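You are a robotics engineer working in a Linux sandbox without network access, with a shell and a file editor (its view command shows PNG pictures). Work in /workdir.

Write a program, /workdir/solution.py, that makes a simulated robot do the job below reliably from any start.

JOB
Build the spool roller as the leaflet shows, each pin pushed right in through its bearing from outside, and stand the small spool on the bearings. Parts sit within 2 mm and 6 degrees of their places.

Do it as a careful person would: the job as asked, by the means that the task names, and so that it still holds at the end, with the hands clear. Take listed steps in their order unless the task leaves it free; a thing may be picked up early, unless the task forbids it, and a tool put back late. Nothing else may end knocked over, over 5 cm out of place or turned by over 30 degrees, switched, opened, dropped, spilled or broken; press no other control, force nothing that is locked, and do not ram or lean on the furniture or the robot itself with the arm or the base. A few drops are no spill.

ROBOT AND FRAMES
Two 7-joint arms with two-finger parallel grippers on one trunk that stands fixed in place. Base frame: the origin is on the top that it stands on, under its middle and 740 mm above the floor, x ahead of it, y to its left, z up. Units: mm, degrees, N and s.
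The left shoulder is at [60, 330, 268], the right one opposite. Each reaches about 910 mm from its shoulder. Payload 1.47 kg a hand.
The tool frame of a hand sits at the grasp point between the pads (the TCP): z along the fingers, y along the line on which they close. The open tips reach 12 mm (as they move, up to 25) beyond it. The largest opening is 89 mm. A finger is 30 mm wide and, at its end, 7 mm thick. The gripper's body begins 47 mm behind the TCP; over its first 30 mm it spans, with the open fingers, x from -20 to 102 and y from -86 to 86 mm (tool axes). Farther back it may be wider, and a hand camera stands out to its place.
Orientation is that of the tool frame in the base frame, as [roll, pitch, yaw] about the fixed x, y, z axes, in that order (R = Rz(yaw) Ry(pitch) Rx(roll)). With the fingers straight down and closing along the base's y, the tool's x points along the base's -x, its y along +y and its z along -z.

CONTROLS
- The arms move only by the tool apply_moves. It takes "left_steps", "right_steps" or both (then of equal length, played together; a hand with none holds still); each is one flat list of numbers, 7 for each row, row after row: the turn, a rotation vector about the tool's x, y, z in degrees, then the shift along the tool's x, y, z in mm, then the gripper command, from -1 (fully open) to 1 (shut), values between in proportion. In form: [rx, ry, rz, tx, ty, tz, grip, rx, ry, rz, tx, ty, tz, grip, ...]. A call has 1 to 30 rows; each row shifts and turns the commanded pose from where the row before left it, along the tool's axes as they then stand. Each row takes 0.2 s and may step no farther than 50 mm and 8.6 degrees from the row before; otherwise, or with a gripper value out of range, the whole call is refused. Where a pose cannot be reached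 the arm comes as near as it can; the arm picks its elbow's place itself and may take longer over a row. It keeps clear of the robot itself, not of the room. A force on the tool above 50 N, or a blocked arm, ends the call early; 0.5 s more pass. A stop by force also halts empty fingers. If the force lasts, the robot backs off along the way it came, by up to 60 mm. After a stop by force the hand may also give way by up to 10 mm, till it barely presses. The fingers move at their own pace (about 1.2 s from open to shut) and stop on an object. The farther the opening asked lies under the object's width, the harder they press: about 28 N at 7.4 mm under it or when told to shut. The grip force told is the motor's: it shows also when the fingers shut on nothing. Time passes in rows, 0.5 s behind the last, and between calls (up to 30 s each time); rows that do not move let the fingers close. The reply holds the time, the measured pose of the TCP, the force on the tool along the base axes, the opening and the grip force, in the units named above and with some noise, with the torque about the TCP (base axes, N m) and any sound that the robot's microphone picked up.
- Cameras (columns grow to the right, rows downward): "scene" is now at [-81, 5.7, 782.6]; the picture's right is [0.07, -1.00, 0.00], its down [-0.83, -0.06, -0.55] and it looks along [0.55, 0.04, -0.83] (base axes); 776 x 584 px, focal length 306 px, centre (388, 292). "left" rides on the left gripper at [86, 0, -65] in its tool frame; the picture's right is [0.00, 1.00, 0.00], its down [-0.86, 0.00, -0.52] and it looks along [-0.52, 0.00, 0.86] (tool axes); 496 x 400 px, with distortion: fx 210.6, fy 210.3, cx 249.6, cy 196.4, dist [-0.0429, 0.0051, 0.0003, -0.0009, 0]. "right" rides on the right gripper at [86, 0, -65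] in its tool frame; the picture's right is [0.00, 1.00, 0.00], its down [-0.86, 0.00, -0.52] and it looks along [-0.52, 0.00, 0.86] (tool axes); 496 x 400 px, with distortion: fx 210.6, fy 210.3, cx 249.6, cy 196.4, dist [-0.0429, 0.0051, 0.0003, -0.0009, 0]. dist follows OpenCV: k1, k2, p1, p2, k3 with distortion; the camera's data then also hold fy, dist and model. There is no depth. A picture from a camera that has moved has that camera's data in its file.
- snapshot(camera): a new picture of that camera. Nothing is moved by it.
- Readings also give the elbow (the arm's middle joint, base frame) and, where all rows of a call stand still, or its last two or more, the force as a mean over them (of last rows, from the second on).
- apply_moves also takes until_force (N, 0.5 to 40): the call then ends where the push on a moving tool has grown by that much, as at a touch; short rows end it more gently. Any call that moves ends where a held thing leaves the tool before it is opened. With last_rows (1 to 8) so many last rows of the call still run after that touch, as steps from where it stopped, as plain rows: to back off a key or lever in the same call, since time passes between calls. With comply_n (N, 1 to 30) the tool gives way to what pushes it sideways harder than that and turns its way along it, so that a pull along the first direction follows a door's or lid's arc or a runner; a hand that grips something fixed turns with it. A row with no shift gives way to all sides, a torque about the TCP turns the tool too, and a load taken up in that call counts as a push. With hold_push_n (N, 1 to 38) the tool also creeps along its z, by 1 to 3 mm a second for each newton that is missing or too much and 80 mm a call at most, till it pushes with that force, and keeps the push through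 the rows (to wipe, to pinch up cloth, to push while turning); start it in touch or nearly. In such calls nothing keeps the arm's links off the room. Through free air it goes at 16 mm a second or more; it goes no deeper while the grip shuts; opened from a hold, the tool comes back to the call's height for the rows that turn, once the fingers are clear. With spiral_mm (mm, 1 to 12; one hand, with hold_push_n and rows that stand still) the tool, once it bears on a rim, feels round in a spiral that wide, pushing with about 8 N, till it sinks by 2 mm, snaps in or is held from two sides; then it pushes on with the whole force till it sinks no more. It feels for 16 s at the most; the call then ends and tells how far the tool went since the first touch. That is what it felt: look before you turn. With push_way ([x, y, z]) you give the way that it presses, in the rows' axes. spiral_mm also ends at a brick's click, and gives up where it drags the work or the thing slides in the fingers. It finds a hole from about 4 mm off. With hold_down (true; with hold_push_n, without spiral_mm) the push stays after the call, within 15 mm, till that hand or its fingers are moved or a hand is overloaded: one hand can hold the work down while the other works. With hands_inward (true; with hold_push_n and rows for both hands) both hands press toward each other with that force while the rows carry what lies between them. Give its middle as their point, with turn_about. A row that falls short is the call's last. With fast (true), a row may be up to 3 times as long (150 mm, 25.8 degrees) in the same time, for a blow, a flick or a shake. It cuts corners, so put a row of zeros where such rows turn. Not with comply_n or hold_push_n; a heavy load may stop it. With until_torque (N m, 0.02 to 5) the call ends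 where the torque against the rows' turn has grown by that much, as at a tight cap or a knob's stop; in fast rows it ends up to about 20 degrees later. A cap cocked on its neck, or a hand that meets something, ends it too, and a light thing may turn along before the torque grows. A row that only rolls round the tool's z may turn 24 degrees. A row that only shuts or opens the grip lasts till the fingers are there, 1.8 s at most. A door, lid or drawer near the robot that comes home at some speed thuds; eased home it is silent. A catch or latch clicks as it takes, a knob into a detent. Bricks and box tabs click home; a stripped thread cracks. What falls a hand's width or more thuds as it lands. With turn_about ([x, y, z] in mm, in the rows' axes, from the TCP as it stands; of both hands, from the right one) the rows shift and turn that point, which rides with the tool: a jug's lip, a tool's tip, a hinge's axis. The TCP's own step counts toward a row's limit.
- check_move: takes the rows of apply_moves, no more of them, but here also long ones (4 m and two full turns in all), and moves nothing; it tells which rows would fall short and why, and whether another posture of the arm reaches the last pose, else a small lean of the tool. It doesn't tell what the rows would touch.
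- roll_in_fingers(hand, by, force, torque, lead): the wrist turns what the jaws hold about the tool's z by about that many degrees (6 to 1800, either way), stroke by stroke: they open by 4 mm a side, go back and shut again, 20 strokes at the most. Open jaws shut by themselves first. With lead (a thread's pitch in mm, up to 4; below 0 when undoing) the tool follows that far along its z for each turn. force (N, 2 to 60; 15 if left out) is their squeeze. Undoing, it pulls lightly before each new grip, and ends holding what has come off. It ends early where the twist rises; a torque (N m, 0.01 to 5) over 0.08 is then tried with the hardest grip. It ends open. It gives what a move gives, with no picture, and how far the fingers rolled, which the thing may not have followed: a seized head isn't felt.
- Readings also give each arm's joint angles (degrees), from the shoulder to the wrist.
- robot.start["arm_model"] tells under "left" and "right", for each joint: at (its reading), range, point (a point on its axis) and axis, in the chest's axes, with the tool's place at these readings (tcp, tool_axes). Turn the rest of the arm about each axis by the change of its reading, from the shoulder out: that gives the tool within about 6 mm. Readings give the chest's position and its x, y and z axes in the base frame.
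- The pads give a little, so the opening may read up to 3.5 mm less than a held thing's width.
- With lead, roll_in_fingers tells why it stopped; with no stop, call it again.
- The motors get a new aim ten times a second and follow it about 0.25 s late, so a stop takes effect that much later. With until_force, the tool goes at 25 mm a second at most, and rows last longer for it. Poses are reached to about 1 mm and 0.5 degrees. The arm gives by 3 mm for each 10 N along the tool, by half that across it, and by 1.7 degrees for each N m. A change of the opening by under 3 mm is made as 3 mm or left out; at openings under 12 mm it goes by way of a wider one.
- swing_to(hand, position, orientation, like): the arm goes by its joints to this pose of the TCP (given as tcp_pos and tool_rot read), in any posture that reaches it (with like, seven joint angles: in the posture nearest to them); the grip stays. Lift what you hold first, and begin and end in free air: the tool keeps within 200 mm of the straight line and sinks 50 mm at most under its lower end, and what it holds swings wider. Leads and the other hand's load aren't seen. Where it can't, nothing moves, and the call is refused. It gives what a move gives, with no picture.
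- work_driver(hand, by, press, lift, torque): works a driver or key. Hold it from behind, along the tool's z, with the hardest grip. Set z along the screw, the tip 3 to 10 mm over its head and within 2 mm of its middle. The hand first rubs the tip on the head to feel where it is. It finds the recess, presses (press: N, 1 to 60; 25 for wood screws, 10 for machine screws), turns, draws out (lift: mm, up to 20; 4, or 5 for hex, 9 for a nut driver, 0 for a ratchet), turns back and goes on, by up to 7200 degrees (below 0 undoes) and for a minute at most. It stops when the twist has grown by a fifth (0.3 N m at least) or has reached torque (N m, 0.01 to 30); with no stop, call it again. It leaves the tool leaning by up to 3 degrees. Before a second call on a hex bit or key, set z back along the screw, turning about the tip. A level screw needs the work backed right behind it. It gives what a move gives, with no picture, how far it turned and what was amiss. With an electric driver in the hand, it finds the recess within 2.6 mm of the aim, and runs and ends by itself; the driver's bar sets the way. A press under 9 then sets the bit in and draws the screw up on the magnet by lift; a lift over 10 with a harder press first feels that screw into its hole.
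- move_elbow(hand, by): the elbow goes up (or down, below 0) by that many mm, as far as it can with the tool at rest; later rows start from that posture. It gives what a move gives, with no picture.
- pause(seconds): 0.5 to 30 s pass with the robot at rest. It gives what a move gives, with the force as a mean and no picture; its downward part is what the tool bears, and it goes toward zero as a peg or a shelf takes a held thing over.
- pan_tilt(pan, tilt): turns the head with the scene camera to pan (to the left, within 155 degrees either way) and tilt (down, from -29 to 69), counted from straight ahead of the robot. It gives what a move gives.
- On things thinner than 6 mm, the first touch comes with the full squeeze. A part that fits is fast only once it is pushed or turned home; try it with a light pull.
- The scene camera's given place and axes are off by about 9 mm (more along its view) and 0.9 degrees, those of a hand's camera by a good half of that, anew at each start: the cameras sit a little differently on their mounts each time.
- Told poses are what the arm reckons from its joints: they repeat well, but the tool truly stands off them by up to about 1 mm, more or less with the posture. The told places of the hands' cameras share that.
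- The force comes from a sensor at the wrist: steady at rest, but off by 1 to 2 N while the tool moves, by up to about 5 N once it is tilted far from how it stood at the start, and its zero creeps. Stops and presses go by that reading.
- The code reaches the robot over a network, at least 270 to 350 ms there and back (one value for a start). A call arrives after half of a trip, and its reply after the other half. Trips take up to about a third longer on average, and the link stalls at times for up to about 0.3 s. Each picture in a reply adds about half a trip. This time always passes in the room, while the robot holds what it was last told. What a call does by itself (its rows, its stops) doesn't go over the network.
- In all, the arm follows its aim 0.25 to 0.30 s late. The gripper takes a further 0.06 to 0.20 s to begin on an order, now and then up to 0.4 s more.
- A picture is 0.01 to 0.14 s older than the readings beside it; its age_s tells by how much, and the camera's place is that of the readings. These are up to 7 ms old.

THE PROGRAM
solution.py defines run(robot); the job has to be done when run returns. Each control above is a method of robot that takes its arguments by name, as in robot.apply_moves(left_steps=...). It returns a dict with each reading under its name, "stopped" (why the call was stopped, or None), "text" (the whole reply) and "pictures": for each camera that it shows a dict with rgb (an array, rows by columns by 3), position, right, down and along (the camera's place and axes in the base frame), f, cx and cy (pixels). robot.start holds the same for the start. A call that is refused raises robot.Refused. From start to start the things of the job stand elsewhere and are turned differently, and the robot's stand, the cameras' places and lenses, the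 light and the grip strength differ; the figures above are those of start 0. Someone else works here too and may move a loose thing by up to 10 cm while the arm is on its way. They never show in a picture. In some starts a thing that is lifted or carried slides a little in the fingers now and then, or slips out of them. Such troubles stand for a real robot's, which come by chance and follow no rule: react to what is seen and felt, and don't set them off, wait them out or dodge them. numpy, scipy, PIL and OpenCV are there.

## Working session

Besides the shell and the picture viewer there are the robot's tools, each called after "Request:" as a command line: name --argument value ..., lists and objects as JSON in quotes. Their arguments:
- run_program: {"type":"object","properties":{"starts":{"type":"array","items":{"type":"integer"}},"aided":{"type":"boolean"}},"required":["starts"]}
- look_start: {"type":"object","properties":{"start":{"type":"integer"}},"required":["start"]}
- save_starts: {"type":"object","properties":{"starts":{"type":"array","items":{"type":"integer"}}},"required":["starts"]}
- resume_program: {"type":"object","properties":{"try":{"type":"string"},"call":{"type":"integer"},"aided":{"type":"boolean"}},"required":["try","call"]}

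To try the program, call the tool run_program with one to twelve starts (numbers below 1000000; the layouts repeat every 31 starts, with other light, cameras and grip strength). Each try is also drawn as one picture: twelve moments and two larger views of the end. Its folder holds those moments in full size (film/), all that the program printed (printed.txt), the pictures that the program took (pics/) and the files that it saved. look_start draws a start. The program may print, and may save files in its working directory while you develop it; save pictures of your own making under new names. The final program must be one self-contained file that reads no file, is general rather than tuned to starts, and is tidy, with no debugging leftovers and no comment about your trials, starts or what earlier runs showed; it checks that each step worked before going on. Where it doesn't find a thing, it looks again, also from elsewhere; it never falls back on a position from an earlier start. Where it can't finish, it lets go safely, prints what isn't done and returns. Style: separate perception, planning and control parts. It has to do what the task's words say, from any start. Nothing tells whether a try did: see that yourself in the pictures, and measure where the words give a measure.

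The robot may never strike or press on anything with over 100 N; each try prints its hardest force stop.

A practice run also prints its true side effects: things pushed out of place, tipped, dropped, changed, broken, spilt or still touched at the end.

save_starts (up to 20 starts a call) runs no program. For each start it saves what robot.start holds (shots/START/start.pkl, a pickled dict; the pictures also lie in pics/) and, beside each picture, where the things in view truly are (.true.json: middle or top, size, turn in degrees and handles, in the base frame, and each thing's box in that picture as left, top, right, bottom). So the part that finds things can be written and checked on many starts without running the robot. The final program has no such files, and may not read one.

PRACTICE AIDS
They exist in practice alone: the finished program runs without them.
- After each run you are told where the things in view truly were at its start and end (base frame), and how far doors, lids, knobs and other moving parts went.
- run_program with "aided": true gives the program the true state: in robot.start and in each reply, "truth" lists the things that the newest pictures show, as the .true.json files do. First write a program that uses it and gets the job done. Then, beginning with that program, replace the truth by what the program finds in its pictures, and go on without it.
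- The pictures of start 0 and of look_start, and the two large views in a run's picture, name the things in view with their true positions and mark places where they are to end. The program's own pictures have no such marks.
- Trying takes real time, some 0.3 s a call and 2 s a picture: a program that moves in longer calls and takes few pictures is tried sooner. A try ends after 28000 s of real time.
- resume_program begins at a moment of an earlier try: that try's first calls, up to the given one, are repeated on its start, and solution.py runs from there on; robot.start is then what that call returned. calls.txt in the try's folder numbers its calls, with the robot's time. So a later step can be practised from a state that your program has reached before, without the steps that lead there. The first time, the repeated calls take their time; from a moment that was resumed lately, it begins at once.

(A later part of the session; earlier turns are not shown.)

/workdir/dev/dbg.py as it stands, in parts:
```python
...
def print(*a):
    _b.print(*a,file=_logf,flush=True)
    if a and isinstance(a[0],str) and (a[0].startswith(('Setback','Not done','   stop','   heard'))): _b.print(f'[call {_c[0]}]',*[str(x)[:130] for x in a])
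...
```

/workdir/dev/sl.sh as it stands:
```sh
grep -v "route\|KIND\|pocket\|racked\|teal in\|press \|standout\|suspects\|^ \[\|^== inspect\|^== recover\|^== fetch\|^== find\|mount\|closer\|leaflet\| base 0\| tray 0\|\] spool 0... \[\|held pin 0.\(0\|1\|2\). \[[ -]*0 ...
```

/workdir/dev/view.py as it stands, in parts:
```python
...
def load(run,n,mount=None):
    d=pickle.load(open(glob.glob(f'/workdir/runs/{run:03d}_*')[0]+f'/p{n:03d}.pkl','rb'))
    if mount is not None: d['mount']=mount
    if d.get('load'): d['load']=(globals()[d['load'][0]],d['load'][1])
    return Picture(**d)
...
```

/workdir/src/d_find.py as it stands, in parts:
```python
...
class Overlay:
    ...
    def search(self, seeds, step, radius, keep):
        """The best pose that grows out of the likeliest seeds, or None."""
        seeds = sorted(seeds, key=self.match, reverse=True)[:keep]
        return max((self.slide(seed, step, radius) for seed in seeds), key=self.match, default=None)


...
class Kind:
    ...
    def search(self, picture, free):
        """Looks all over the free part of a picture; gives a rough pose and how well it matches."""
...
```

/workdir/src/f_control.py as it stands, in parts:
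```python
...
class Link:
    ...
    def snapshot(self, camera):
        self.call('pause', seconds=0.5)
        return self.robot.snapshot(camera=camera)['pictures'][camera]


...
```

View /workdir/pics/m.png

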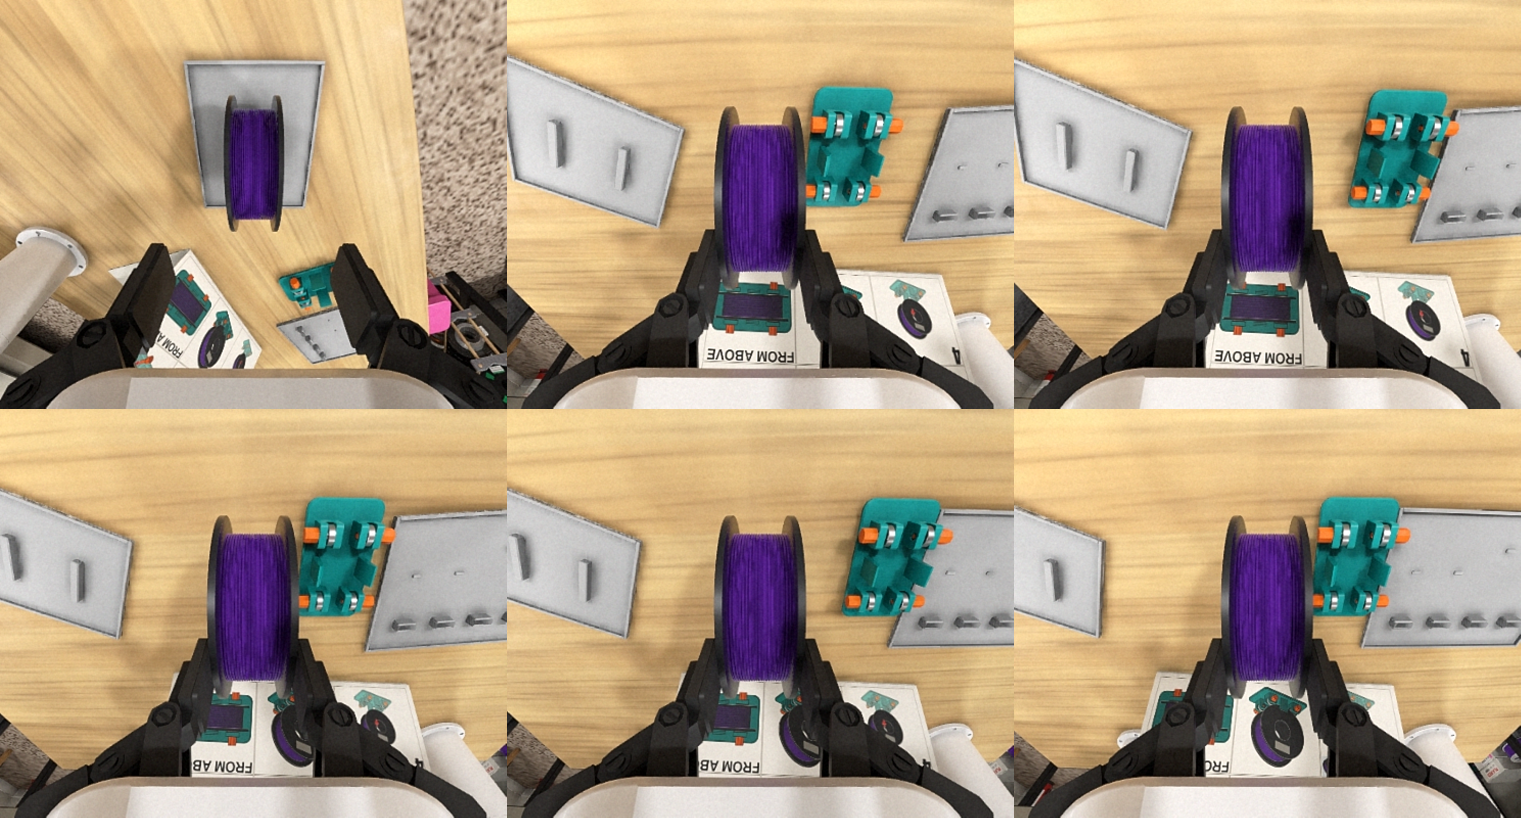

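```bash
cd /workdir; cat src/b_models.py | sed -n 1,122p; python - <<'EOF'
import pickle,numpy as np
for n in (100,101,102,103,105,106):
    t=pickle.load(open(f'/workdir/runs/044_start4/t{n:03d}.pkl','rb')); d=pickle.load(open(f'/workdir/runs/044_start4/p{n:03d}.pkl','rb'))
    for x in t:
        if x['name']=='small spool': print(n,x['centre'],x['yaw'],x['tilt'],(np.linalg.inv(d['tool'])@np.r_[x['centre'],1]).round(1), d['opening'])
EOF
grep -h "spool fit True" runs/04[134]*/log.txt runs/039*/log.txt | cut -c1-90
```

```text
# ======================================================================================
# Part models
# ======================================================================================
# Roller base: origin on the table under its middle, x along its length, y along the pins.
FORK_X, SLOT_Y, FORK_FACE_Y = 40.0, 21.0, 33.0
PLATE_TOP, AXLE_Z, CHEEK_TOP, TAB_TOP = 9.0, 26.0, 33.8, 44.0
FORKS = list(itertools.product((-1, 1), (-1, 1)))
# Bearing: origin in its middle, y along its axis.
BEARING_RADIUS, BEARING_WIDTH, BEARING_REST_Z = 11.0, 7.0, 21.0
# Pin: origin on its axis where head and shaft meet, x toward the tip.
HEAD_LENGTH, HEAD_WIDTH, SHAFT_LENGTH, SHAFT_WIDTH, PIN_REST_Z = 14.0, 15.0, 24.0, 7.6, 11.5
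# Spool: origin in its middle, y along its axis.
SPOOL_RADIUS, SPOOL_WIDTH, SPOOL_REST_Z = 70.0, 46.0, 75.5
SPOOL_SEATED_Z = AXLE_Z + np.sqrt((SPOOL_RADIUS + BEARING_RADIUS) ** 2 - FORK_X ** 2)
# Parts tray: origin on the table under its middle, x along the rows, y toward the bearings' pockets.
TRAY_FLOOR, TRAY_RIM = 4.0, 9.0
POCKETS = [shift(x, 50, BEARING_REST_Z) for x in (84, 28, -28, -84)]
RESTS = [upright(x, -40, 90 * np.sign(x), PIN_REST_Z) for x in (84, 28, -28, -84)]
# Gripper, in the tool frame.
FULL_OPENING, FINGER_HALF_WIDTH, PAD_REACH = 89.0, 15.0, 23.5
CAMERA_MOUNT = frame((86, 0, -65), Rotation.from_euler('xyz', (-31.15, 0, 90), degrees=True).as_matrix())


def base_shape():
    plate = [point for k, (sx, sy) in enumerate(((1, 1), (-1, 1), (-1, -1), (1, -1)))
             for point in arc(sx * 62.8, sy * 30.8, 12.2, 90 * k, 90 * k + 90, 6)]
    shape = Shape().prism(plate, 2, 6.2, 7.0, 'b')
    cheek = ([(27.2, 7), (52.85, 7)] + arc(48.85, CHEEK_TOP - 4, 4, 0, 90, 5)
             + arc(31.2, CHEEK_TOP - 4, 4, 90, 180, 5))
    for sx, sy in FORKS:
        mirror = (sx, sy, 1)
        shape.prism(cheek, 1, 9, 17, mirror=mirror).prism(cheek, 1, 25.1, 32.9, mirror=mirror)
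        shape.prism(rectangle((27.2, 52.85), (7, 22.9)), 1, 16.5, 25.6, 's', mirror)
    tab = [(24.6, 7), (31.05, 7), (31.05, TAB_TOP), (28.8, TAB_TOP), (24.6, 36.2)]
    for sy in (-1, 1):
        shape.prism(tab, 0, -12, 12, mirror=(1, sy, 1))
    return shape


def bearing_shape():
    shape = Shape().prism(circle(0, 0, BEARING_RADIUS, 32), 1, -BEARING_WIDTH / 2, BEARING_WIDTH / 2)
    for side, seal_rim in itertools.product((-1, 1), (6.0, 9.6)):
        shape.mark(ring(circle(0, 0, seal_rim, 24), 1, side * BEARING_WIDTH / 2), (0, side, 0))
    return shape


def pocketed_bearing_shape():
    shape = bearing_shape()
    for side in (-1, 1):
        shape.box((-13, 13), (side * 4, side * 7), (TRAY_FLOOR - BEARING_REST_Z, -3.3), 'b')
        shape.box((side * 11.5, side * 14.5), (-4, 4), (TRAY_FLOOR - BEARING_REST_Z, -3.3), 'b')
    return shape


def pin_shape():
    shaft = circle(0, 0, SHAFT_WIDTH / 2, 24)
    shape = Shape().prism(circle(0, 0, 8.0, 8, 22.5), 0, 0.2 - HEAD_LENGTH, 0)
    shape.prism(shaft, 0, -0.5, SHAFT_LENGTH - 2.35, 'bs')
    return shape.loft(ring(shaft, 0, SHAFT_LENGTH - 2.35), ring(circle(0, 0, 2, 24), 0, SHAFT_LENGTH), 'bs')


def spool_shape():
    shape = Shape().prism(circle(0, 0, 58.4, 48), 1, -18.7, 18.7)
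    for side in (-1, 1):
        shape.prism(circle(0, 0, SPOOL_RADIUS, 60), 1, side * 19, side * SPOOL_WIDTH / 2)
    return shape


def tray_shape():
    shape = Shape().box((-130, 130), (-100, 100), (0, TRAY_FLOOR), '')
    for side in (-1, 1):
        shape.box((-130, 130), (side * 96, side * 100), (0, TRAY_RIM), 'ab')
        shape.box((side * 126, side * 130), (-100, 100), (0, TRAY_RIM), 'ab')
    return shape.mark(ring(rectangle((-125.8, 125.8), (-95.8, 95.8)), 2, TRAY_FLOOR), (0, 0, 1))


def leaflet_shape():
    shape = Shape().prism([(-96.5, 0), (-92, 0), (55, 263), (52, 265)], 0, -210, 210)
    shape.box((-210, 210), (-94, 96.5), (0, 2), 'b')
    for x in (-140, 140):
        shape.prism([(-93, 0), (96, 0), (15, 235)], 0, x - 1, x + 1, '')
    return shape


def tip_reach(opening):
    """How far the finger tips reach beyond the TCP; they swing on links as they open."""
    return -31.3 + float(np.sqrt(54.85 ** 2 - (opening / 2 - 8.9) ** 2))


def finger_shape(opening):
    inner, tip, shape = opening / 2 + 0.2, tip_reach(opening), Shape()
    for side in (-1, 1):
        shape.box((-14.75, 14.75), (side * inner, side * (inner + 7)), (tip - 32, tip), 'bs')
        shape.box((-7.8, 7.8), (side * (inner + 6), side * (inner + 13.6)), (tip - 32, tip - 10.4), 'bs')
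    return shape


def gripper_screen(opening, margin):
    """All of the gripper that stands in its own camera's view, grown by a margin."""
    inner, tip, shape = opening / 2 - margin, tip_reach(opening) + margin, Shape()
    for side in (-1, 1):
        shape.box((-15 - margin, 15 + margin), (side * inner, side * (inner + 7 + 2 * margin)), (-60, tip))
        shape.box((-8 - margin, 8 + margin), (side * inner, side * (inner + 14 + 2 * margin)), (-60, tip - 10))
    links = [(side * (inner + out), z) for side, order in ((1, 1), (-1, -1))
             for out, z in ((20, tip - 38), (50, -44), (50, -62))[::order]]
    return shape.prism(links, 0, -16, 16).box((-40, 40), (-52, 52), (-62, -43))


BASE, BEARING, PIN, SPOOL = base_shape(), bearing_shape(), pin_shape(), spool_shape()
TRAY, LEAFLET, POCKETED_BEARING = tray_shape(), leaflet_shape(), pocketed_bearing_shape()


def bearing_seat(fork):
    """A bearing's place in a fork, in the base's frame."""
    return shift(fork[0] * FORK_X, fork[1] * SLOT_Y, AXLE_Z)


def pin_seat(fork):
    """A pin's place in a fork, in the base's frame."""
    return upright(fork[0] * FORK_X, fork[1] * FORK_FACE_Y, -90 * fork[1], AXLE_Z)


100 [500.0, 346.0, 76.0] 64.0 90 [0.000e+00 1.000e-01 1.461e+02 1.000e+00] 88.7
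101 [495.0, 133.0, 107.0] -2.0 90 [-1.1  0.1 81.4  1. ] 46.1
102 [497.0, 133.0, 107.0] -2.0 90 [-0.8  0.2 80.9  1. ] 46.1
103 [496.0, 79.0, 107.0] -2.0 90 [-0.2  0.2 81.3  1. ] 46.1
105 [494.0, 26.0, 108.0] -2.0 90 [-0.3 -0.2 81.   1. ] 46.1
106 [494.0, 26.0, 108.0] -1.0 91 [-0.5 -0.5 81.6  1. ] 46.1
   [p52] spool fit True 0.72 [ 0.53 -0.03  1.64 -0.31 -0.   -0.1 ]
   [p64] spool fit True 0.84 [ 0.05  0.2  -5.73  0.12  0.   -0.2 ]
   [p61] spool fit True 0.90 [-0.17  0.01  1.07 -0.04  0.   -0.05]
   [p52] spool fit True 0.85 [ 0.13  0.01  1.29 -0.12 -0.   -0.04]
   [p54] spool fit True 0.88 [-0.48  0.12  1.45  0.27  0.    0.05]
   [p61] spool fit True 0.86 [-0.34 -0.04  1.56  0.03 -0.   -0.03]
   [p61] spool fit True 0.85 [-0.28  0.12  0.94 -0.07  0.    0.02]
   [p53] spool fit True 0.86 [-0.3   0.    1.06 -0.1  -0.   -0.23]
   [p55] spool fit True 0.91 [-0.26  0.14  0.29  0.18  0.   -0.12]
   [p52] spool fit True 0.89 [-0.03 -0.01  1.3  -0.15 -0.   -0.06]
   [p51] spool fit True 0.85 [-0.55  0.01  0.88 -0.07 -0.   -0.03]
   [p57] spool fit True 0.81 [ 0.16  0.12  1.52  0.19  0.   -0.06]
   [p52] spool fit True 0.86 [ 0.18  0.15  1.46  0.1   0.   -0.12]
   [p80] spool fit True 0.84 [ 0.1   0.04  1.48 -0.01 -0.   -0.07]
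   [p77] spool fit True 0.79 [ 0.19 -0.01  1.39 -0.17 -0.   -0.12]
   [p104] spool fit True 0.83 [ 0.45  0.06  1.63  0.14  0.   -0.08]
   [p59] spool fit True 0.88 [ 0.23  0.08  1.46 -0.01  0.    0.15]
   [p129] spool fit True 0.75 [ 0.64 -0.13  1.52 -0.18 -0.   -0.08]
   [p101] spool fit True 0.33 [-0.96 -0.03 -3.38  0.92  0.    0.07]
   [p103] spool fit True 0.32 [-1.06  0.29 -4.52  1.06  0.    0.04]
   [p105] spool fit True 0.33 [-0.95  0.28 -4.04  0.94 -0.    0.07]
   [p108] spool fit True 0.89 [ 0.28 -0.01  1.18 -0.16  0.    0.07]
   [p85] spool fit True 0.89 [ 0.65  0.05  1.06 -0.01  0.    0.  ]
   [p55] spool fit True 0.88 [ 0.53  0.16  1.13  0.28  0.   -0.14]
   [p74] spool fit True 0.87 [ 0.73 -0.12  1.56 -0.29  0.   -0.04]
   [p79] spool fit True 0.90 [-0.43  0.21  1.06  0.43 -0.   -0.02]
   [p52] spool fit True 0.81 [-0.17 -0.1   1.34 -0.27  0.    0.  ]
   [p75] spool fit True 0.84 [-0.27 -0.19  1.27 -0.26  0.    0.1 ]
   [p60] spool fit True 0.79 [ 0.25  0.04  1.59 -0.08  0.    0.01]
   [p60] spool fit True 0.84 [ 0.38  0.05  1.76 -0.1   0.   -0.21]
   [p56] spool fit True 0.89 [ 0.02  0.04  1.46 -0.05  0.   -0.15]
   [p57] spool fit True 0.86 [-0.08  0.08 -5.25  0.16 -0.   -0.07]
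   [p75] spool fit True 0.79 [ 0.48  0.11  1.83  0.13 -0.   -0.25]
   [p53] spool fit True 0.82 [ 0.41 -0.06  1.65 -0.03  0.   -0.05]
   [p69] spool fit True 0.85 [-0.33  0.3   1.27  0.34  0.   -0.08]
   [p82] spool fit True 0.87 [-0.15  0.17  1.55  0.34 -0.   -0.27]
   [p65] spool fit True 0.92 [ 0.34 -0.03 -3.68 -0.04 -0.    0.01]
   [p55] spool fit True 0.89 [-0.46  0.13  1.22  0.2   0.   -0.16]
```

```bash
cd /workdir; grep -n "stop 237\|stop 319" -B6 runs/044_start4/log.txt | cut -c1-210; echo; grep -n "stop 841\|stop 843\|stop 1898" -B3 runs/044_start2/log.txt | cut -c1-210; sh dev/sl.sh 044_start2 | sed -n 20,75p; grep -l "arm was blocked" runs/*/log.txt
```

```text
253-   [p43] route right [ 609.92  -61.29   85.     90.   -155.88   -0.  ] [ 26.06  36.07   0.01  90.6   -0.01  53.34 146.06] [40 40]
254-   [p44] stray 1.00 0.80 [ 623.29  -45.27    4.14 -151.24   89.39]
255-      measured [623.3 -45.3   3.5   0.   90. ] truth [([623.0, -45.0, 4.0], -116.0, 180)]
256-   [p44] holds 1220 64.47 right [ -0.    20.41  15.17 115.23 115.23 -22.4 ] 22.00 True 3 30.00
257-   [p44] route right [ 610.15  -52.85   73.91 -132.21  -35.42  -89.17] [ 27.54  47.12  -3.75 127.49  -6.4  -62.85   3.61] [90 90]
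258-   [p45] closer 1.00 [-0.68 -0.53  0.    0.    0.  ]
259:   stop 237 stopped in row 5 (right hand): the arm was blocked (forearm on something outside); the commanded pose is now the measured one
--
351-   [p59] route right [ 638.13  -63.42   85.     90.   -155.88   -0.  ] [ 24.77  40.96   0.01  82.34  -0.01  56.7  144.77] [40 40]
352-   [p60] stray 1.00 0.75 [643.56 -47.6    3.97 -76.5   91.85]
353-      measured [643.6 -47.6   3.5   0.   90. ] truth [([644.0, -48.0, 4.0], -112.0, 180)]
354-   [p60] holds 1186 64.47 right [ -0.    20.41  15.17 115.23 115.23 -22.4 ] 22.00 True 3 30.00
355-   [p60] route right [ 630.42  -55.19   73.91 -132.21  -35.42  -89.17] [ 26.76  48.35  -4.94 123.75  -8.56 -60.54   5.22] [90 90]
356-   [p61] closer 0.99 [-0.39 -0.19  0.    0.    0.  ]
357:   stop 319 stopped in row 5 (right hand): the arm was blocked (hand on something outside); the commanded pose is now the measured one

1706- [   0.54  114.8   666.69   13.  ]
1707- [   0.29  224.75  656.8    13.  ]]
1708-   [p173] route left [124.56 664.68  85.   155.88  90.     0.  ] [  40.33   19.73 -116.55  152.91   28.21   39.71  -40.05] [ 0 40]
1709:   stop 841 stopped in row 2 (left hand): the force on the tool passed its limit at 54 N (the readings are from after the stop); the commanded pose is now the measured one
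--
1711-== recover [] t 1513.0 call 841
1712-== inspect [] t 1515.8 call 842
1713-   [p173] route left [540. 380. 340. 180.   0.   0.] [ 76.27  10.12 -88.8   97.45  10.21  82.45 -13.86] [0 0]
1714:   stop 843 stopped (left hand): the force on the tool passed its limit at 50 N (the readings are from after the stop); the commanded pose is now the measured one
--
4363- [   0.39  337.61  654.4    13.  ]]
4364-   [p394] route left [347.61 671.72  85.   155.88  90.     0.  ] [-96.34  12.43  46.56 132.34 -14.09  39.9   20.45] None
4365-   [p394] route left [347.61 671.72  85.   155.88  90.     0.  ] [ 14.52  20.34 -65.13 131.46  27.5   43.08  -9.99] [ 0 40]
4366:   stop 1898 stopped (left hand): the force on the tool passed its limit at 50 N (the readings are from after the stop); the commanded pose is now the measured one
 heard 145 heard: thud
Setback injected drop mid BEARING [ 531. -148. 162.]
Setback: the right hand has lost what it held.
== fit_bearing [(1, 1)] t 269.0 call 154
 [p33] stray 0.80 0.71
 measured [ 552.2 -132. 8.6 188.6 -59.7] truth [([552.0, -132.0, 8.0], 168.0, 153)]
 [p33] holds 229 66.49 right [ -0. 20.41 15.17 115.23 115.23 -22.4 ] 22.00 True 3 30.00
 [p34] grasp [ 0.52 0.38 -0.54 0.01 -0.06 0.11] 21.80 [0.3 0.3 0.4]
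Setback injected drop above BEARING [539. 63. 92.]
Setback: the right hand has lost what it held.
== fit_bearing [(1, 1)] t 353.3 call 200
 [p41] stray 0.36 0.71
 measured None truth [([539.0, 20.0, 20.0], 82.0, 57), ([539.0, 0.0, 25.0], 180.0, 90)]
 [p45] stray 0.26 0.53
 measured None truth [([539.0, 20.0, 20.0], 82.0, 57), ([539.0, 0.0, 25.0], 180.0, 90)]
 [p49] stray 0.35 0.39
 measured None truth [([539.0, 20.0, 20.0], 82.0, 57), ([539.0, 0.0, 25.0], 180.0, 90)]
 [p54] stray 0.37 0.68
 measured None truth [([539.0, 20.0, 20.0], 82.0, 57), ([539.0, 0.0, 25.0], 180.0, 90)]
 [p58] stray 0.41 0.76
 measured [539.7 19.8 20.2 92.3 32.1] truth [([539.0, 20.0, 20.0], 82.0, 57), ([539.0, 0.0, 25.0], 180.0, 90)]
 [p58] holds 0
Setback: the fingers have no room at the bearing.
== fit_bearing [(1, 1)] t 537.5 call 305
 [p65] stray 0.40 0.41
 measured None truth [([539.0, 20.0, 20.0], 82.0, 57), ([539.0, 0.0, 25.0], 180.0, 90)]
 [p69] stray 0.33 0.39
 measured None truth [([539.0, 20.0, 20.0], 82.0, 57), ([539.0, 0.0, 25.0], 180.0, 90)]
 [p73] stray 0.35 0.40
 measured None truth [([539.0, 20.0, 20.0], 82.0, 57), ([539.0, 0.0, 25.0], 180.0, 90)]
 [p77] stray 0.29 0.42
 measured None truth []
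 [p81] stray 0.21 0.34
 measured None truth []
 [p84] stray 0.13 0.47
 measured None truth []
 [p88] stray 0.18 0.34
 measured None truth []
 [p92] stray 0.17 0.43
 measured None truth []
 [p96] stray 0.28 0.44
 measured None truth []
 [p100] stray 0.17 0.32
 measured None truth []
 [p103] stray 0.18 0.40
 measured None truth []
 [p107] stray 0.32 0.40
 measured None truth []
 [p111] stray 0.26 0.43
 measured None truth []
 [p115] stray 0.25 0.44
 measured None truth []
 [p119] stray 0.14 0.30
 measured None truth []
 [p123] stray 0.30 0.43
 measured None truth []
runs/030_start14/log.txt
runs/030_start7/log.txt
runs/035_start23/log.txt
runs/037_start56/log.txt
runs/044_start4/log.txt
```

View /workdir/runs/044_start2/film.png

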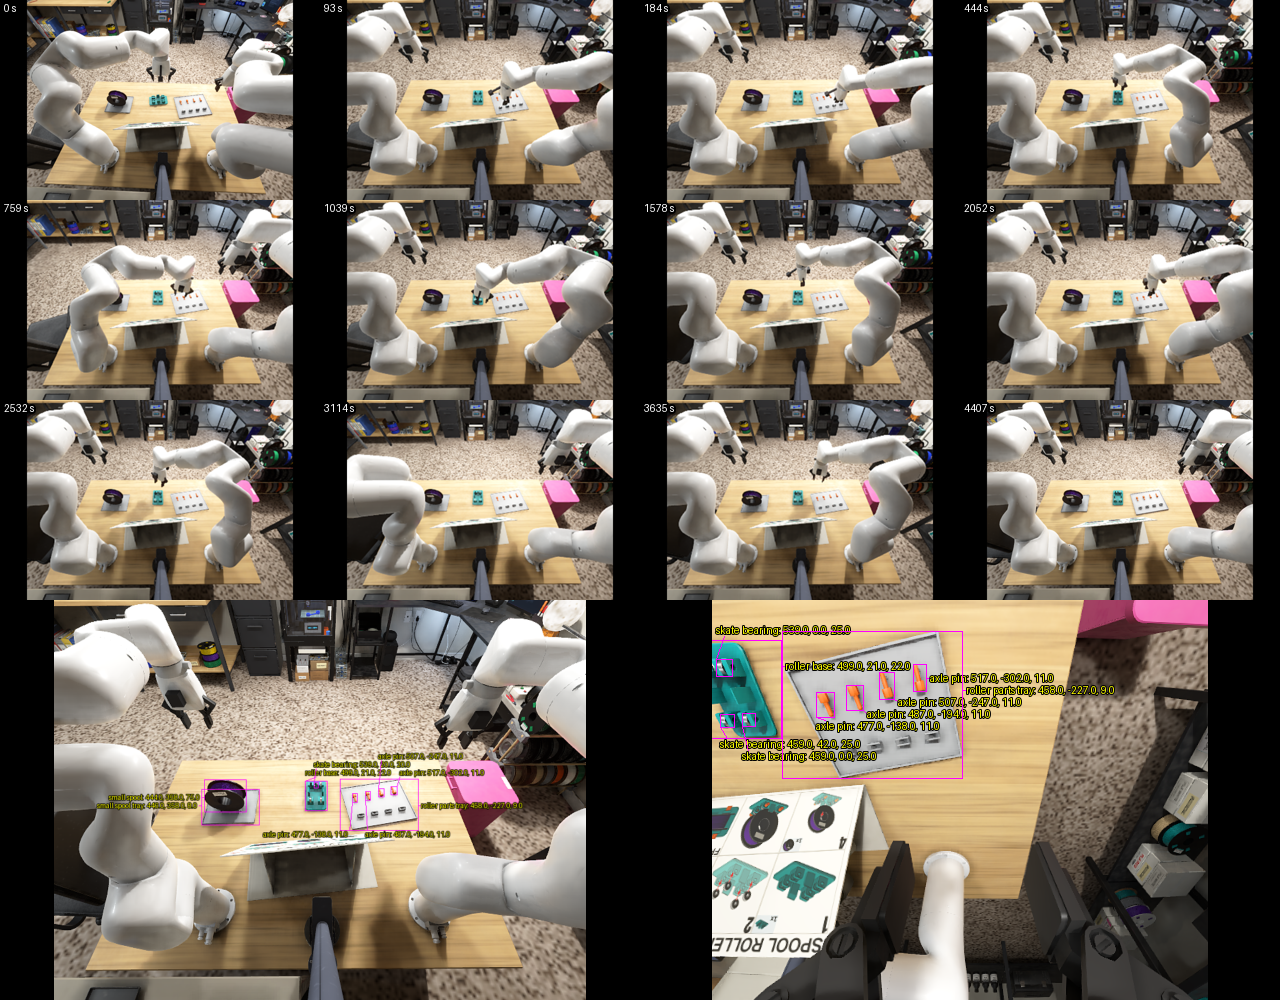

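```bash
cd /workdir; grep -n "arm was blocked" -B3 runs/030_start14/log.txt runs/030_start7/log.txt runs/035_start23/log.txt runs/037_start56/log.txt | grep -v "Setback" | cut -c1-200
cat > solution.py <<'EOF'
def run(robot):
    print(robot.start['text'])
    print(robot.pause(seconds=1)['text'])
    robot.pan_tilt(pan=-10,tilt=52)
    robot.snapshot(camera='scene')
    r=robot.swing_to(hand='left',position=[640,230,160],orientation=[180,-35,75])
    robot.snapshot(camera='left')
EOF
```

```text
runs/030_start14/log.txt-294-   [p46] press 38.38 -0.91 [40.5 48.7 26.1] [ 39.3 -44.4  26.5] [-3. 37.  8.] [  1. -33.  -0.]
runs/030_start14/log.txt-295-   [p46] press 40.20 -0.99 [40.5 48.5 26.2] [ 39.3 -44.5  26.3] [-2. 39.  7.] [ -1. -35.   0.]
runs/030_start14/log.txt-296-   [p46] press 40.71 -0.95 [40.5 48.4 26.1] [ 39.3 -44.6  26.4] [-2. 40.  7.] [ -1. -36.   1.]
runs/030_start14/log.txt:297:   stop 358 stopped in row 3 (right hand): the arm was blocked; the commanded pose is now the measured one
--
runs/030_start7/log.txt-274-   [p46] press 37.29 3.54 [39.7 50.9 25.4] [ 40.7 -47.3  26.4] [-0. 37.  4.] [  2. -34.   1.]
runs/030_start7/log.txt-275-   [p46] press 40.06 3.35 [39.8 50.6 25.4] [ 40.7 -47.4  26.4] [-2. 40.  4.] [  2. -37.   1.]
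runs/030_start7/log.txt-276-   [p46] press 42.12 3.04 [39.7 50.  25.4] [ 40.6 -47.6  26.3] [-0. 42.  3.] [  2. -40.   1.]
runs/030_start7/log.txt:277:   stop 355 stopped in row 3 (right hand): the arm was blocked; the commanded pose is now the measured one
--
runs/030_start7/log.txt-305-   [p48] press 32.28 -0.48 [40.1 45.6 25.7] [ 40.7 -48.   26.6] [-1. 32.  2.] [  3. -32.   0.]
runs/030_start7/log.txt-306-   [p48] press 36.81 -0.51 [40.  45.4 25.8] [ 40.7 -48.1  26.2] [-1. 37.  4.] [  1. -35.   1.]
runs/030_start7/log.txt-307-   [p48] press 39.65 -0.71 [40.1 44.6 25.8] [ 40.3 -48.7  26. ] [-0. 40.  3.] [  2. -38.  -0.]
runs/030_start7/log.txt:308:   stop 385 stopped in row 3 (right hand): the arm was blocked; the commanded pose is now the measured one
--
runs/035_start23/log.txt-1079-   [p201] press 33.92 2.35 [ 40.4 -50.7  25.6] [40.8 45.8 26.9] [  1. -34.   3.] [-1. 32.  5.]
runs/035_start23/log.txt-1080-   [p201] press 37.55 2.31 [ 40.3 -50.7  25.4] [40.6 45.7 26.5] [ -1. -37.   3.] [-2. 35.  4.]
runs/035_start23/log.txt-1081-   [p201] press 36.29 -2.16 [ 39.3 -47.2  26.4] [41.  44.8 26.7] [ -2. -36.   3.] [-1. 36.  4.]
runs/035_start23/log.txt:1082:   stop 1150 stopped in row 3 (left hand): the arm was blocked; the commanded pose is now the measured one
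--
runs/037_start56/log.txt-169-   [p33] press 27.63 2.43 [-39.4 -61.3  26.4] [-39.5  21.2  24.9] [ -1. -26.   1.] [ 1. 28.  1.]
runs/037_start56/log.txt-170-   [p33] press 31.87 2.50 [-39.4 -62.2  26.5] [-39.8  20.3  24.8] [ -1. -29.   1.] [ 1. 32.  2.]
runs/037_start56/log.txt-171-   [p33] press 34.34 2.28 [-39.9 -62.8  26.2] [-39.7  19.5  24.9] [ -0. -32.   1.] [ 2. 34.  2.]
runs/037_start56/log.txt:172:   stop 200 stopped in row 3 (right hand): the arm was blocked; the commanded pose is now the measured one
--
runs/037_start56/log.txt-196-   [p35] press 31.80 -2.27 [-40.1 -55.5  26.2] [-39.6  22.2  24.8] [ -1. -29.   1.] [ 2. 32.  2.]
runs/037_start56/log.txt-197-   [p35] press 36.82 -2.45 [-40.4 -56.   26.1] [-39.6  21.5  24.8] [ -2. -32.   1.] [ 2. 36.  5.]
runs/037_start56/log.txt-198-   [p35] press 37.52 -2.46 [-40.2 -56.7  26.1] [-39.4  20.8  24.8] [ -1. -35.   1.] [ 2. 37.  2.]
runs/037_start56/log.txt:199:   stop 229 stopped in row 3 (right hand): the arm was blocked; the commanded pose is now the measured one
--
runs/037_start56/log.txt-242-   [p40] press 37.69 2.36 [ 39.5 -61.2  26.3] [39.2 21.2 25.1] [ -4. -35.   2.] [ 2. 37.  3.]
runs/037_start56/log.txt-243-   [p40] press 40.27 2.21 [ 39.7 -61.5  26.2] [39.5 20.7 25.3] [ -4. -37.   2.] [ 1. 40.  4.]
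runs/037_start56/log.txt-244-   [p40] press 40.26 2.11 [ 40.1 -62.6  26.2] [40.6 19.5 25.3] [ -4. -40.   1.] [ 2. 40.  2.]
runs/037_start56/log.txt:245:   stop 282 stopped in row 3 (right hand): the arm was blocked; the commanded pose is now the measured one
```

Request:
resume_program --try "044_start4" --call 237 --aided true

```text
start 4: the program ran to its end; ended at 452 s after 5 calls; force stops 0; side effects: sr left is still touched; picture: runs/045_start4/film.png
truly, at the start (base frame, mm): roller base middle [494.0, 28.0, 22.0], turned 119.0 degrees; skate bearing middle [401.0, -303.0, 21.0], turned 93.0 degrees; axle pin middle [496.0, -299.0, 11.0], turned 93.0 degrees; skate bearing middle [399.0, -248.0, 21.0], turned 93.0 degrees; axle pin middle [493.0, -243.0, 11.0], turned 93.0 degrees; skate bearing middle [396.0, -192.0, 21.0], turned 93.0 degrees; axle pin middle [481.0, -187.0, 11.0], turned 93.0 degrees; skate bearing middle [393.0, -136.0, 21.0], turned 93.0 degrees; axle pin middle [478.0, -131.0, 11.0], turned 93.0 degrees; small spool middle [500.0, 346.0, 76.0], turned 64.0 degrees; leaflet middle [189.0, 26.0, 133.0], turned 83.0 degrees; roller parts tray middle [447.0, -217.0, 9.0], turned 93.0 degrees
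truly, at the end (base frame, mm): roller base middle [495.0, 28.0, 22.0], turned 179.0 degrees; skate bearing middle [405.0, -303.0, 21.0], turned 93.0 degrees; skate bearing middle [623.0, -45.0, 4.0], turned -116.0 degrees; small spool middle [500.0, 346.0, 76.0], turned 64.0 degrees; roller parts tray middle [451.0, -216.0, 9.0], turned 93.0 degrees; small spool tray middle [500.0, 346.0, 8.0], turned 64.0 degrees; leaflet middle [189.0, 26.0, 133.0], turned 83.0 degrees
time_s: 444.8
left_tcp_pos: [440.0, 379.6, 339.7]
left_tool_rot: [179.8, 0.0, 0.0]
left_ft_force: [-0.3, -0.4, 0.3]
left_torque: [0.07, -0.04, 0.0]
left_opening: 88.7
left_gripper_force: 0.0
left_joint angles: [-7.0, -18.4, -0.5, 117.3, 0.1, 81.2, -7.5]
left_elbow: [17.0, 325.1, 563.2]
right_tcp_pos: [613.8, -51.8, 37.4]
right_tool_rot: [179.2, -69.1, 30.7]
right_ft_force: [0.0, 0.8, 0.2]
right_torque: [-0.06, 0.04, -0.08]
right_opening: 29.9
right_gripper_force: 0.1
right_joint angles: [27.9, 55.1, -4.1, 122.4, -5.7, -66.9, 3.6]
right_elbow: [301.1, -207.0, 393.0]
right joints allow a turn about the tool's z of: [290.0, -280.0]
the right forearm leant on something, up to 50 N
chest position: [0.1, -0.1, 268.2]
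chest axes: [[1.0, 0.0, 0.0001], [0.0, 1.0, -0.0001], [-0.0001, 0.0001, 1.0]]
head pan, tilt: [0.0, 55.0]
hardest press of base, trunk or arm so far: 48 N
stops so far: 1
stopped in row 5 (right hand): the arm was blocked (forearm on something outside); the commanded pose is now the measured one
time_s: 446.8
left_tcp_pos: [440.0, 379.6, 339.7]
left_tool_rot: [179.8, 0.0, 0.0]
left_ft_force: [-0.2, -0.5, 0.2]
left_mean force: [-0.2, -0.48, 0.25]
left_torque: [0.08, -0.02, 0.0]
left_opening: 88.7
left_gripper_force: 0.0
left_joint angles: [-7.0, -18.4, -0.5, 117.3, 0.1, 81.2, -7.5]
left_elbow: [17.0, 325.1, 563.2]
right_tcp_pos: [613.9, -51.8, 37.5]
right_tool_rot: [179.2, -69.2, 30.7]
right_ft_force: [0.2, 0.7, 0.2]
right_mean force: [0.06, 0.71, 0.18]
right_torque: [-0.05, 0.04, -0.06]
right_opening: 29.9
right_gripper_force: 0.0
right_joint angles: [27.9, 55.1, -4.1, 122.4, -5.7, -66.9, 3.6]
right_elbow: [301.1, -207.0, 393.0]
the right forearm leant on something, up to 11 N
chest position: [0.1, -0.1, 268.2]
chest axes: [[1.0, 0.0, 0.0001], [0.0, 1.0, -0.0001], [-0.0001, 0.0001, 1.0]]
head pan, tilt: [0.0, 55.0]
hardest press of base, trunk or arm so far: 48 N
stops so far: 1
```

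```bash
cd /workdir; ls runs/045_start4/pics | tail; python - <<'EOF'
import cv2,glob,numpy as np
f=sorted(glob.glob('/workdir/runs/045_start4/pics/*.png'))
print(f[-3:])
a=cv2.imread([x for x in f if 'scene' in x][-1]); b=cv2.imread([x for x in f if 'left' in x][-1])
a=cv2.resize(a[120:420,230:630],None,fx=2,fy=2,interpolation=cv2.INTER_CUBIC); b=cv2.resize(b,None,fx=1.5,fy=1.5,interpolation=cv2.INTER_CUBIC)
cv2.imwrite('/workdir/pics/m.png',np.hstack([a,b]))
EOF
```

```text
282_scene.json
282_scene.png
284_left.json
284_left.png
['/workdir/runs/045_start4/pics/282_scene.png', '/workdir/runs/045_start4/pics/284_left.png']
```

View /workdir/pics/m.png

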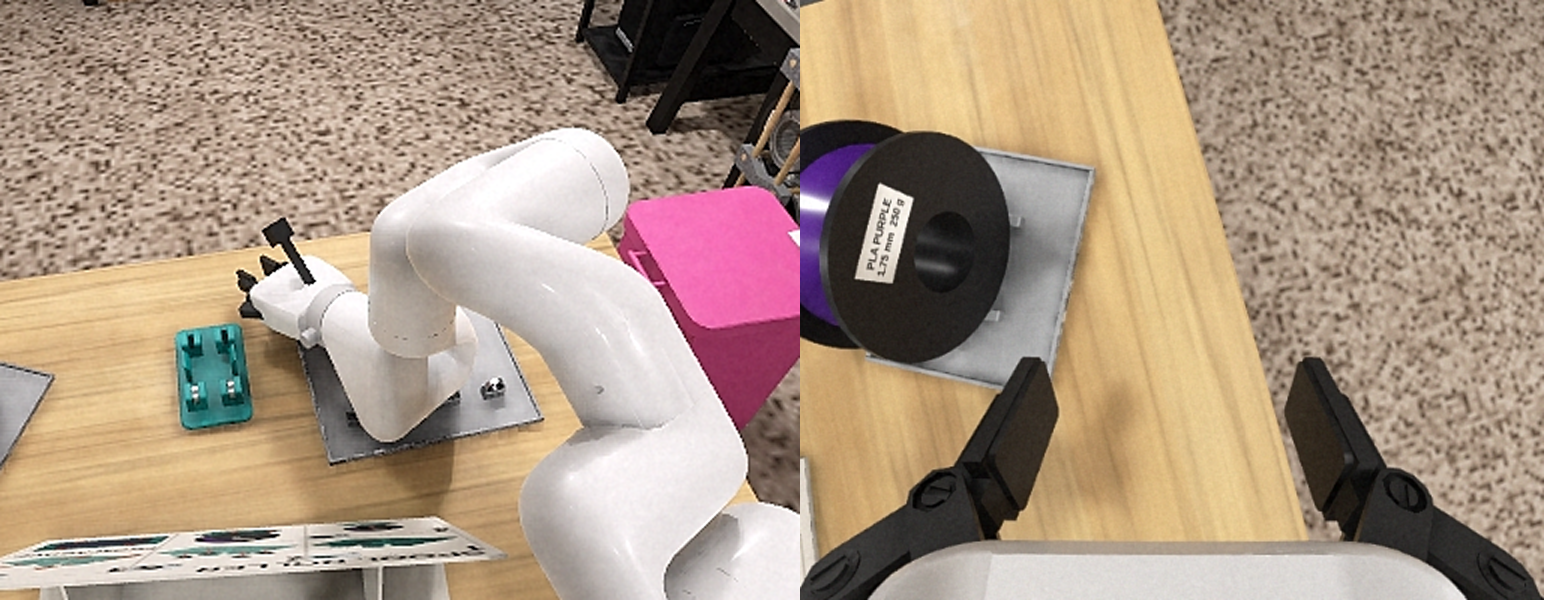

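```bash
cd /workdir; python - <<'EOF'
import re,glob,ast,numpy as np
rows=[]
for f in sorted(glob.glob('runs/0[34]*/log.txt')):
    L=open(f).read().split('\n')
    if not any('truth [(' in l for l in L): continue
    for i,l in enumerate(L):
        m=re.search(r'stray ([-\d.]+) ([-\d.]+) \[(.*)\]',l)
        if m and 'measured' in L[i+1] and f>'runs/038':
            st=np.array(m[3].split(),float); T=ast.literal_eval(L[i+1].split('truth ')[1])
            d=min([np.linalg.norm(np.array(t[0])-st[:3]) for t in T],default=99)
            rows.append((float(m[1]),float(m[2]),d,f[5:16]))
good=[r for r in rows if r[2]<6.5]; bad=[r for r in rows if r[2]>=6.5]
print(len(good),len(bad))
print('good lowest',[(a,b,round(d,1),n) for a,b,d,n in sorted(good,key=lambda r:r[0]+r[1])[:12]])
print('bad highest',[(a,b,round(d,1),n) for a,b,d,n in sorted(bad,key=lambda r:-r[0]-r[1])[:14]])
EOF
for s in 1 3 5; do echo == $s; sh dev/sl.sh 044_start$s | grep -v "grasp\|bearing 0\|bearing in\|pin in\|== fit" | cut -c1-135; done
```

```text
48 120
good lowest [(0.31, 0.43, np.float64(4.0), '044_start2/'), (0.33, 0.51, np.float64(3.6), '044_start2/'), (0.37, 0.68, np.float64(1.4), '044_start2/'), (0.33, 0.73, np.float64(1.2), '044_start2/'), (0.36, 0.71, np.float64(1.4), '044_start2/'), (0.41, 0.71, np.float64(1.4), '044_start5/'), (0.39, 0.76, np.float64(1.5), '044_start2/'), (0.41, 0.76, np.float64(1.2), '044_start2/'), (0.58, 0.71, np.float64(1.2), '044_start5/'), (0.72, 0.67, np.float64(1.5), '044_start3/'), (0.8, 0.71, np.float64(1.1), '044_start2/'), (0.86, 0.76, np.float64(5.5), '044_start5/')]
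bad highest [(1.0, 0.88, 99, '044_start8/'), (0.88, 0.83, np.float64(6.7), '044_start6/'), (0.4, 0.41, np.float64(19.3), '044_start2/'), (0.28, 0.53, np.float64(7.9), '044_start2/'), (0.42, 0.39, np.float64(20.1), '044_start2/'), (0.34, 0.47, np.float64(7.2), '044_start2/'), (0.41, 0.39, np.float64(20.0), '044_start2/'), (0.41, 0.39, np.float64(19.9), '044_start2/'), (0.26, 0.53, np.float64(19.7), '044_start2/'), (0.31, 0.48, 99, '044_start2/'), (0.3, 0.49, np.float64(15.0), '044_start2/'), (0.35, 0.44, 99, '044_start2/'), (0.29, 0.49, np.float64(15.1), '044_start2/'), (0.38, 0.39, np.float64(17.7), '044_start2/')]
== 1
== survey [] t 0.0 call 0
 [p9] work pose 15.40 23.79 [468.38 77.82 0. 0. 0. 0. ]
== move_base [[-18.931693931260583]] t 58.6 call 28
Setback injected drop low BEARING [509. 58. 83.]
Setback: the left hand has lost what it held.
 heard 179 heard: thud
Setback injected drop mid PIN [ 350. -101. 157.]
Setback: the right hand has lost what it held.
 [p38] stray 0.86 0.84
 measured [ 311.7 -120.7 11.4 142.5 0. ] truth [([328.0, -111.0, 10.0], -176.0, 81), ([307.0, -118.0, 11.0], 52.0, 90)]
 [p38] holds 180 72.00 right [-17. 0. 19.4 0. 180. 0. ] 15.00 True 0.00 23.00
Setback: the fingers met something on their way to the pin.
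 [p46] stray 0.90 0.86
 measured [ 328.5 -103.9 11.3 -74.5 -9. ] truth [([330.0, -109.0, 10.0], -174.0, 81), ([307.0, -118.0, 11.0], 52.0, 90)]
 [p46] holds 156 65.44 right [-17. 0. 21.9 0. 180. 0. ] 15.00 True 2.50 23.00
 [p56] stray 0.95 0.91
 measured [ 311.8 -120.8 11.4 142.2 0. ] truth [([307.0, -118.0, 11.0], 52.0, 90)]
 [p56] holds 180 69.00 right [-11. 0. 19.4 0. 180. 0. ] 15.00 True 3.00 23.00
Setback injected drop lift PIN [ 191. -217. 100.]
Setback: the left hand has lost what it held.
 [p69] stray 0.94 0.87
 measured [ 220.9 -257.1 11.4 -96.9 0. ] truth [([220.0, -262.0, 11.0], 173.0, 90)]
 [p69] holds 80 64.54 left [-17. 0. 21.9 0. 180. 0. ] 15.00 True 2.50 23.00
== stand_spool [] t 950.5 call 511
 [p80] spool fit True 0.84 [ 0.1 0.04 1.48 -0.01 -0. -0.07]
 [p80] spool down [ 0.16 0.3 -1.09 -0.27 -0.09 -0.36] [-0.4 -0.4 -1.7]
 [p81] spool fit False 0.93 [ 0.43 -0.51 0. 0.1 -0. 0.01]
 [p81] spool [ 0.19 -0.32 0.39 -0.1 0.03 0.28]
== 3
== survey [] t 0.0 call 0
 [p7] work pose -inf 26.50 [446.35 29.76 0. 0. 0. 15. ]
== move_base [[-72.19981746076817]] t 46.2 call 23
Setback injected drop mid BEARING [414. -13. 147.]
Setback: the right hand has lost what it held.
 [p23] stray 0.98 0.72
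 measured [443. -68.4 3.5 0. -90. ] truth [([443.0, -68.0, 4.0], 28.0, 0)]
 [p23] holds 191 50.83 right [ -7. -21.2 0. -90. 0. -0. ] 22.00 False 1.17 30.00
== put_down [] t 224.9 call 127
 [p28] stray 0.99 0.72
 measured [620. 0.7 3.5 0. 90. ] truth [([620.0, 1.0, 4.0], -107.0, 0)]
 [p28] holds 1226 64.47 right [ -0. 20.41 15.17 115.23 115.23 -22.4 ] 22.00 True 3 30.00
Setback: the fingers met something on their way to the bearing.
 [p36] stray 1.00 0.72
 measured [619.8 0.6 3.5 0. -90. ] truth [([620.0, 1.0, 4.0], -107.0, 0)]
 [p36] holds 1226 64.47 right [ -0. 20.41 15.17 115.23 115.23 -22.4 ] 22.00 True 3 30.00
Setback injected drop low BEARING [397. 59. 72.]
Setback: the right hand has lost what it held.
 [p44] stray 0.98 0.74
 measured [391. 83.2 3.5 0. 90. ] truth [([391.0, 83.0, 4.0], -102.0, 0)]
 [p44] holds 650 52.00 right [ 0. 21.2 0. 61.52 80.18 -80.18] 22.00 False 0.00 30.00
Setback: the fingers shut to 0 mm on the bearing.
 [p52] stray 0.98 0.71
 measured [470.6 136.2 3.5 0. 90. ] truth [([471.0, 137.0, 4.0], -103.0, 0)]
 [p52] holds 1148 52.00 right [ 0. 21.2 0. 69.28 69.28 -69.28] 22.00 False 0.00 30.00
== put_down [] t 542.9 call 289
 [p57] stray 1.00 0.70
 measured [621. -0.1 3.5 0. -90. ] truth [([621.0, 0.0, 4.0], -147.0, 0)]
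 [p57] holds 1222 64.47 right [ -0. 20.41 15.17 115.23 115.23 -22.4 ] 22.00 True 3 30.00
 heard 386 heard: thud
Setback injected drop mid BEARING [ 481. -135. 162.]
Setback: the right hand has lost what it held.
 [p75] stray 0.23 0.25
 measured None truth []
 [p79] stray 0.18 0.38
 measured None truth []
 [p83] stray 0.27 0.40
 measured None truth []
 [p87] stray 0.30 0.41
 measured None truth []
 [p91] stray 0.72 0.67
 measured [ 464.9 -348.6 9.9 -91.9 48.9] truth [([465.0, -348.0, 9.0], -49.0, 141)]
 [p91] holds 120 67.21 right [ -0. 20.41 15.17 115.23 115.23 -22.4 ] 22.00 True 3 30.00
 [p108] stray 0.94 0.82
 measured [ 474. -238.7 11.4 158.6 0. ] truth [([470.0, -237.0, 11.0], 68.0, 90)]
 [p108] holds 152 64.54 right [-17. 0. 21.9 0. 180. 0. ] 15.00 True 2.50 23.00
== stand_spool [] t 1394.3 call 771
 [p129] spool fit True 0.75 [ 0.64 -0.13 1.52 -0.18 -0. -0.08]
 [p129] spool down [ 0.12 0.38 -0.8 0.14 0.02 -0.02] [-0.8 -0.3 -1.9]
 [p130] spool fit False 0.89 [ 0.03 -1.17 -0.23 0.27 -0. -0.13]
 [p130] spool [ 0.16 -1.27 0.13 0.47 -0.07 -0.25]
== 5
== survey [] t 0.0 call 0
 [p10] work pose -inf 27.55 [471.34 -70.92 0. 0. 0. 45. ]
== move_base [[-42.35266007773273]] t 64.3 call 31
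Setback: the base is not where it was.
 [p12] work pose -inf 24.36 [443.16 -76.65 0. 0. 0. 0. ]
== move_base [[-86.81376911035602]] t 79.4 call 41
Setback injected drop mid BEARING [ 440. -235. 131.]
Setback: the right hand has lost what it held.
 [p33] stray 0.18 0.34
 measured None truth []
 [p37] stray 0.25 0.36
 measured None truth []
 [p41] stray 0.58 0.71
 measured [ 431.5 -238.7 15. 48.4 0. ] truth [([431.0, -239.0, 15.0], 137.0, 90)]
 [p41] holds 228 72.00 right [ 0. 0. 26.5 180. 0. 0. ] 7.00 True 0.00 15.00
 heard 225 heard: thud
Setback injected drop mid BEARING [ 461. -179. 146.]
Setback: the right hand has lost what it held.
 [p49] stray 0.20 0.32
 measured None truth []
 [p53] stray 0.25 0.38
 measured None truth []
 [p57] stray 0.41 0.71
 measured [ 459.8 -177.6 11. 146.2 0. ] truth [([460.0, -178.0, 11.0], -124.0, 90)]
 [p57] holds 172 72.00 right [ 0. 0. 26.5 180. 0. 0. ] 7.00 True 0.00 15.00
== move_base [(180, -180)] t 815.9 call 465
Setback injected drop lift PIN [ 505. -294. 101.]
Setback: the right hand has lost what it held.
== press_again [(1, 1)] t 894.0 call 508
 [p92] stray 0.86 0.76
 measured [ 458.6 -253.5 11.4 -155.9 0. ] truth [([454.0, -256.0, 11.0], 114.0, 90), ([483.0, -237.0, 11.0], 89.0, 90)]
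 [p92] holds 42 50.83 right [ 17. 0. 21.2 180. -0. 0. ] 7.60 False 1.17 15.60
== put_down [] t 1017.6 call 575
 [p97] stray 0.84 0.82
 measured [620.4 -70.2 7.4 -20.4 0. ] truth [([625.0, -72.0, 7.0], -111.0, 90)]
 [p97] holds 164 72.00 right [-17. 0. 19.4 0. 180. 0. ] 15.00 True 0.00 23.00
 stop 692 stopped in row 1 (right hand): the force on the tool passed its limit at 50 N (the readings are from after the stop); the com
== stand_spool [] t 1237.0 call 698
 [p108] spool fit True 0.89 [ 0.28 -0.01 1.18 -0.16 0. 0.07]
 [p108] spool down [ 0.64 0.25 -0. 0.01 0. -0.08] [ 0.9 0.6 -2.9]
 [p109] spool fit False 0.96 [ 0.07 -0.75 -0.34 -0.08 -0. -0.01]
 [p109] spool [ 0.34 -0.75 0.13 0.09 0.01 -0.52]
```

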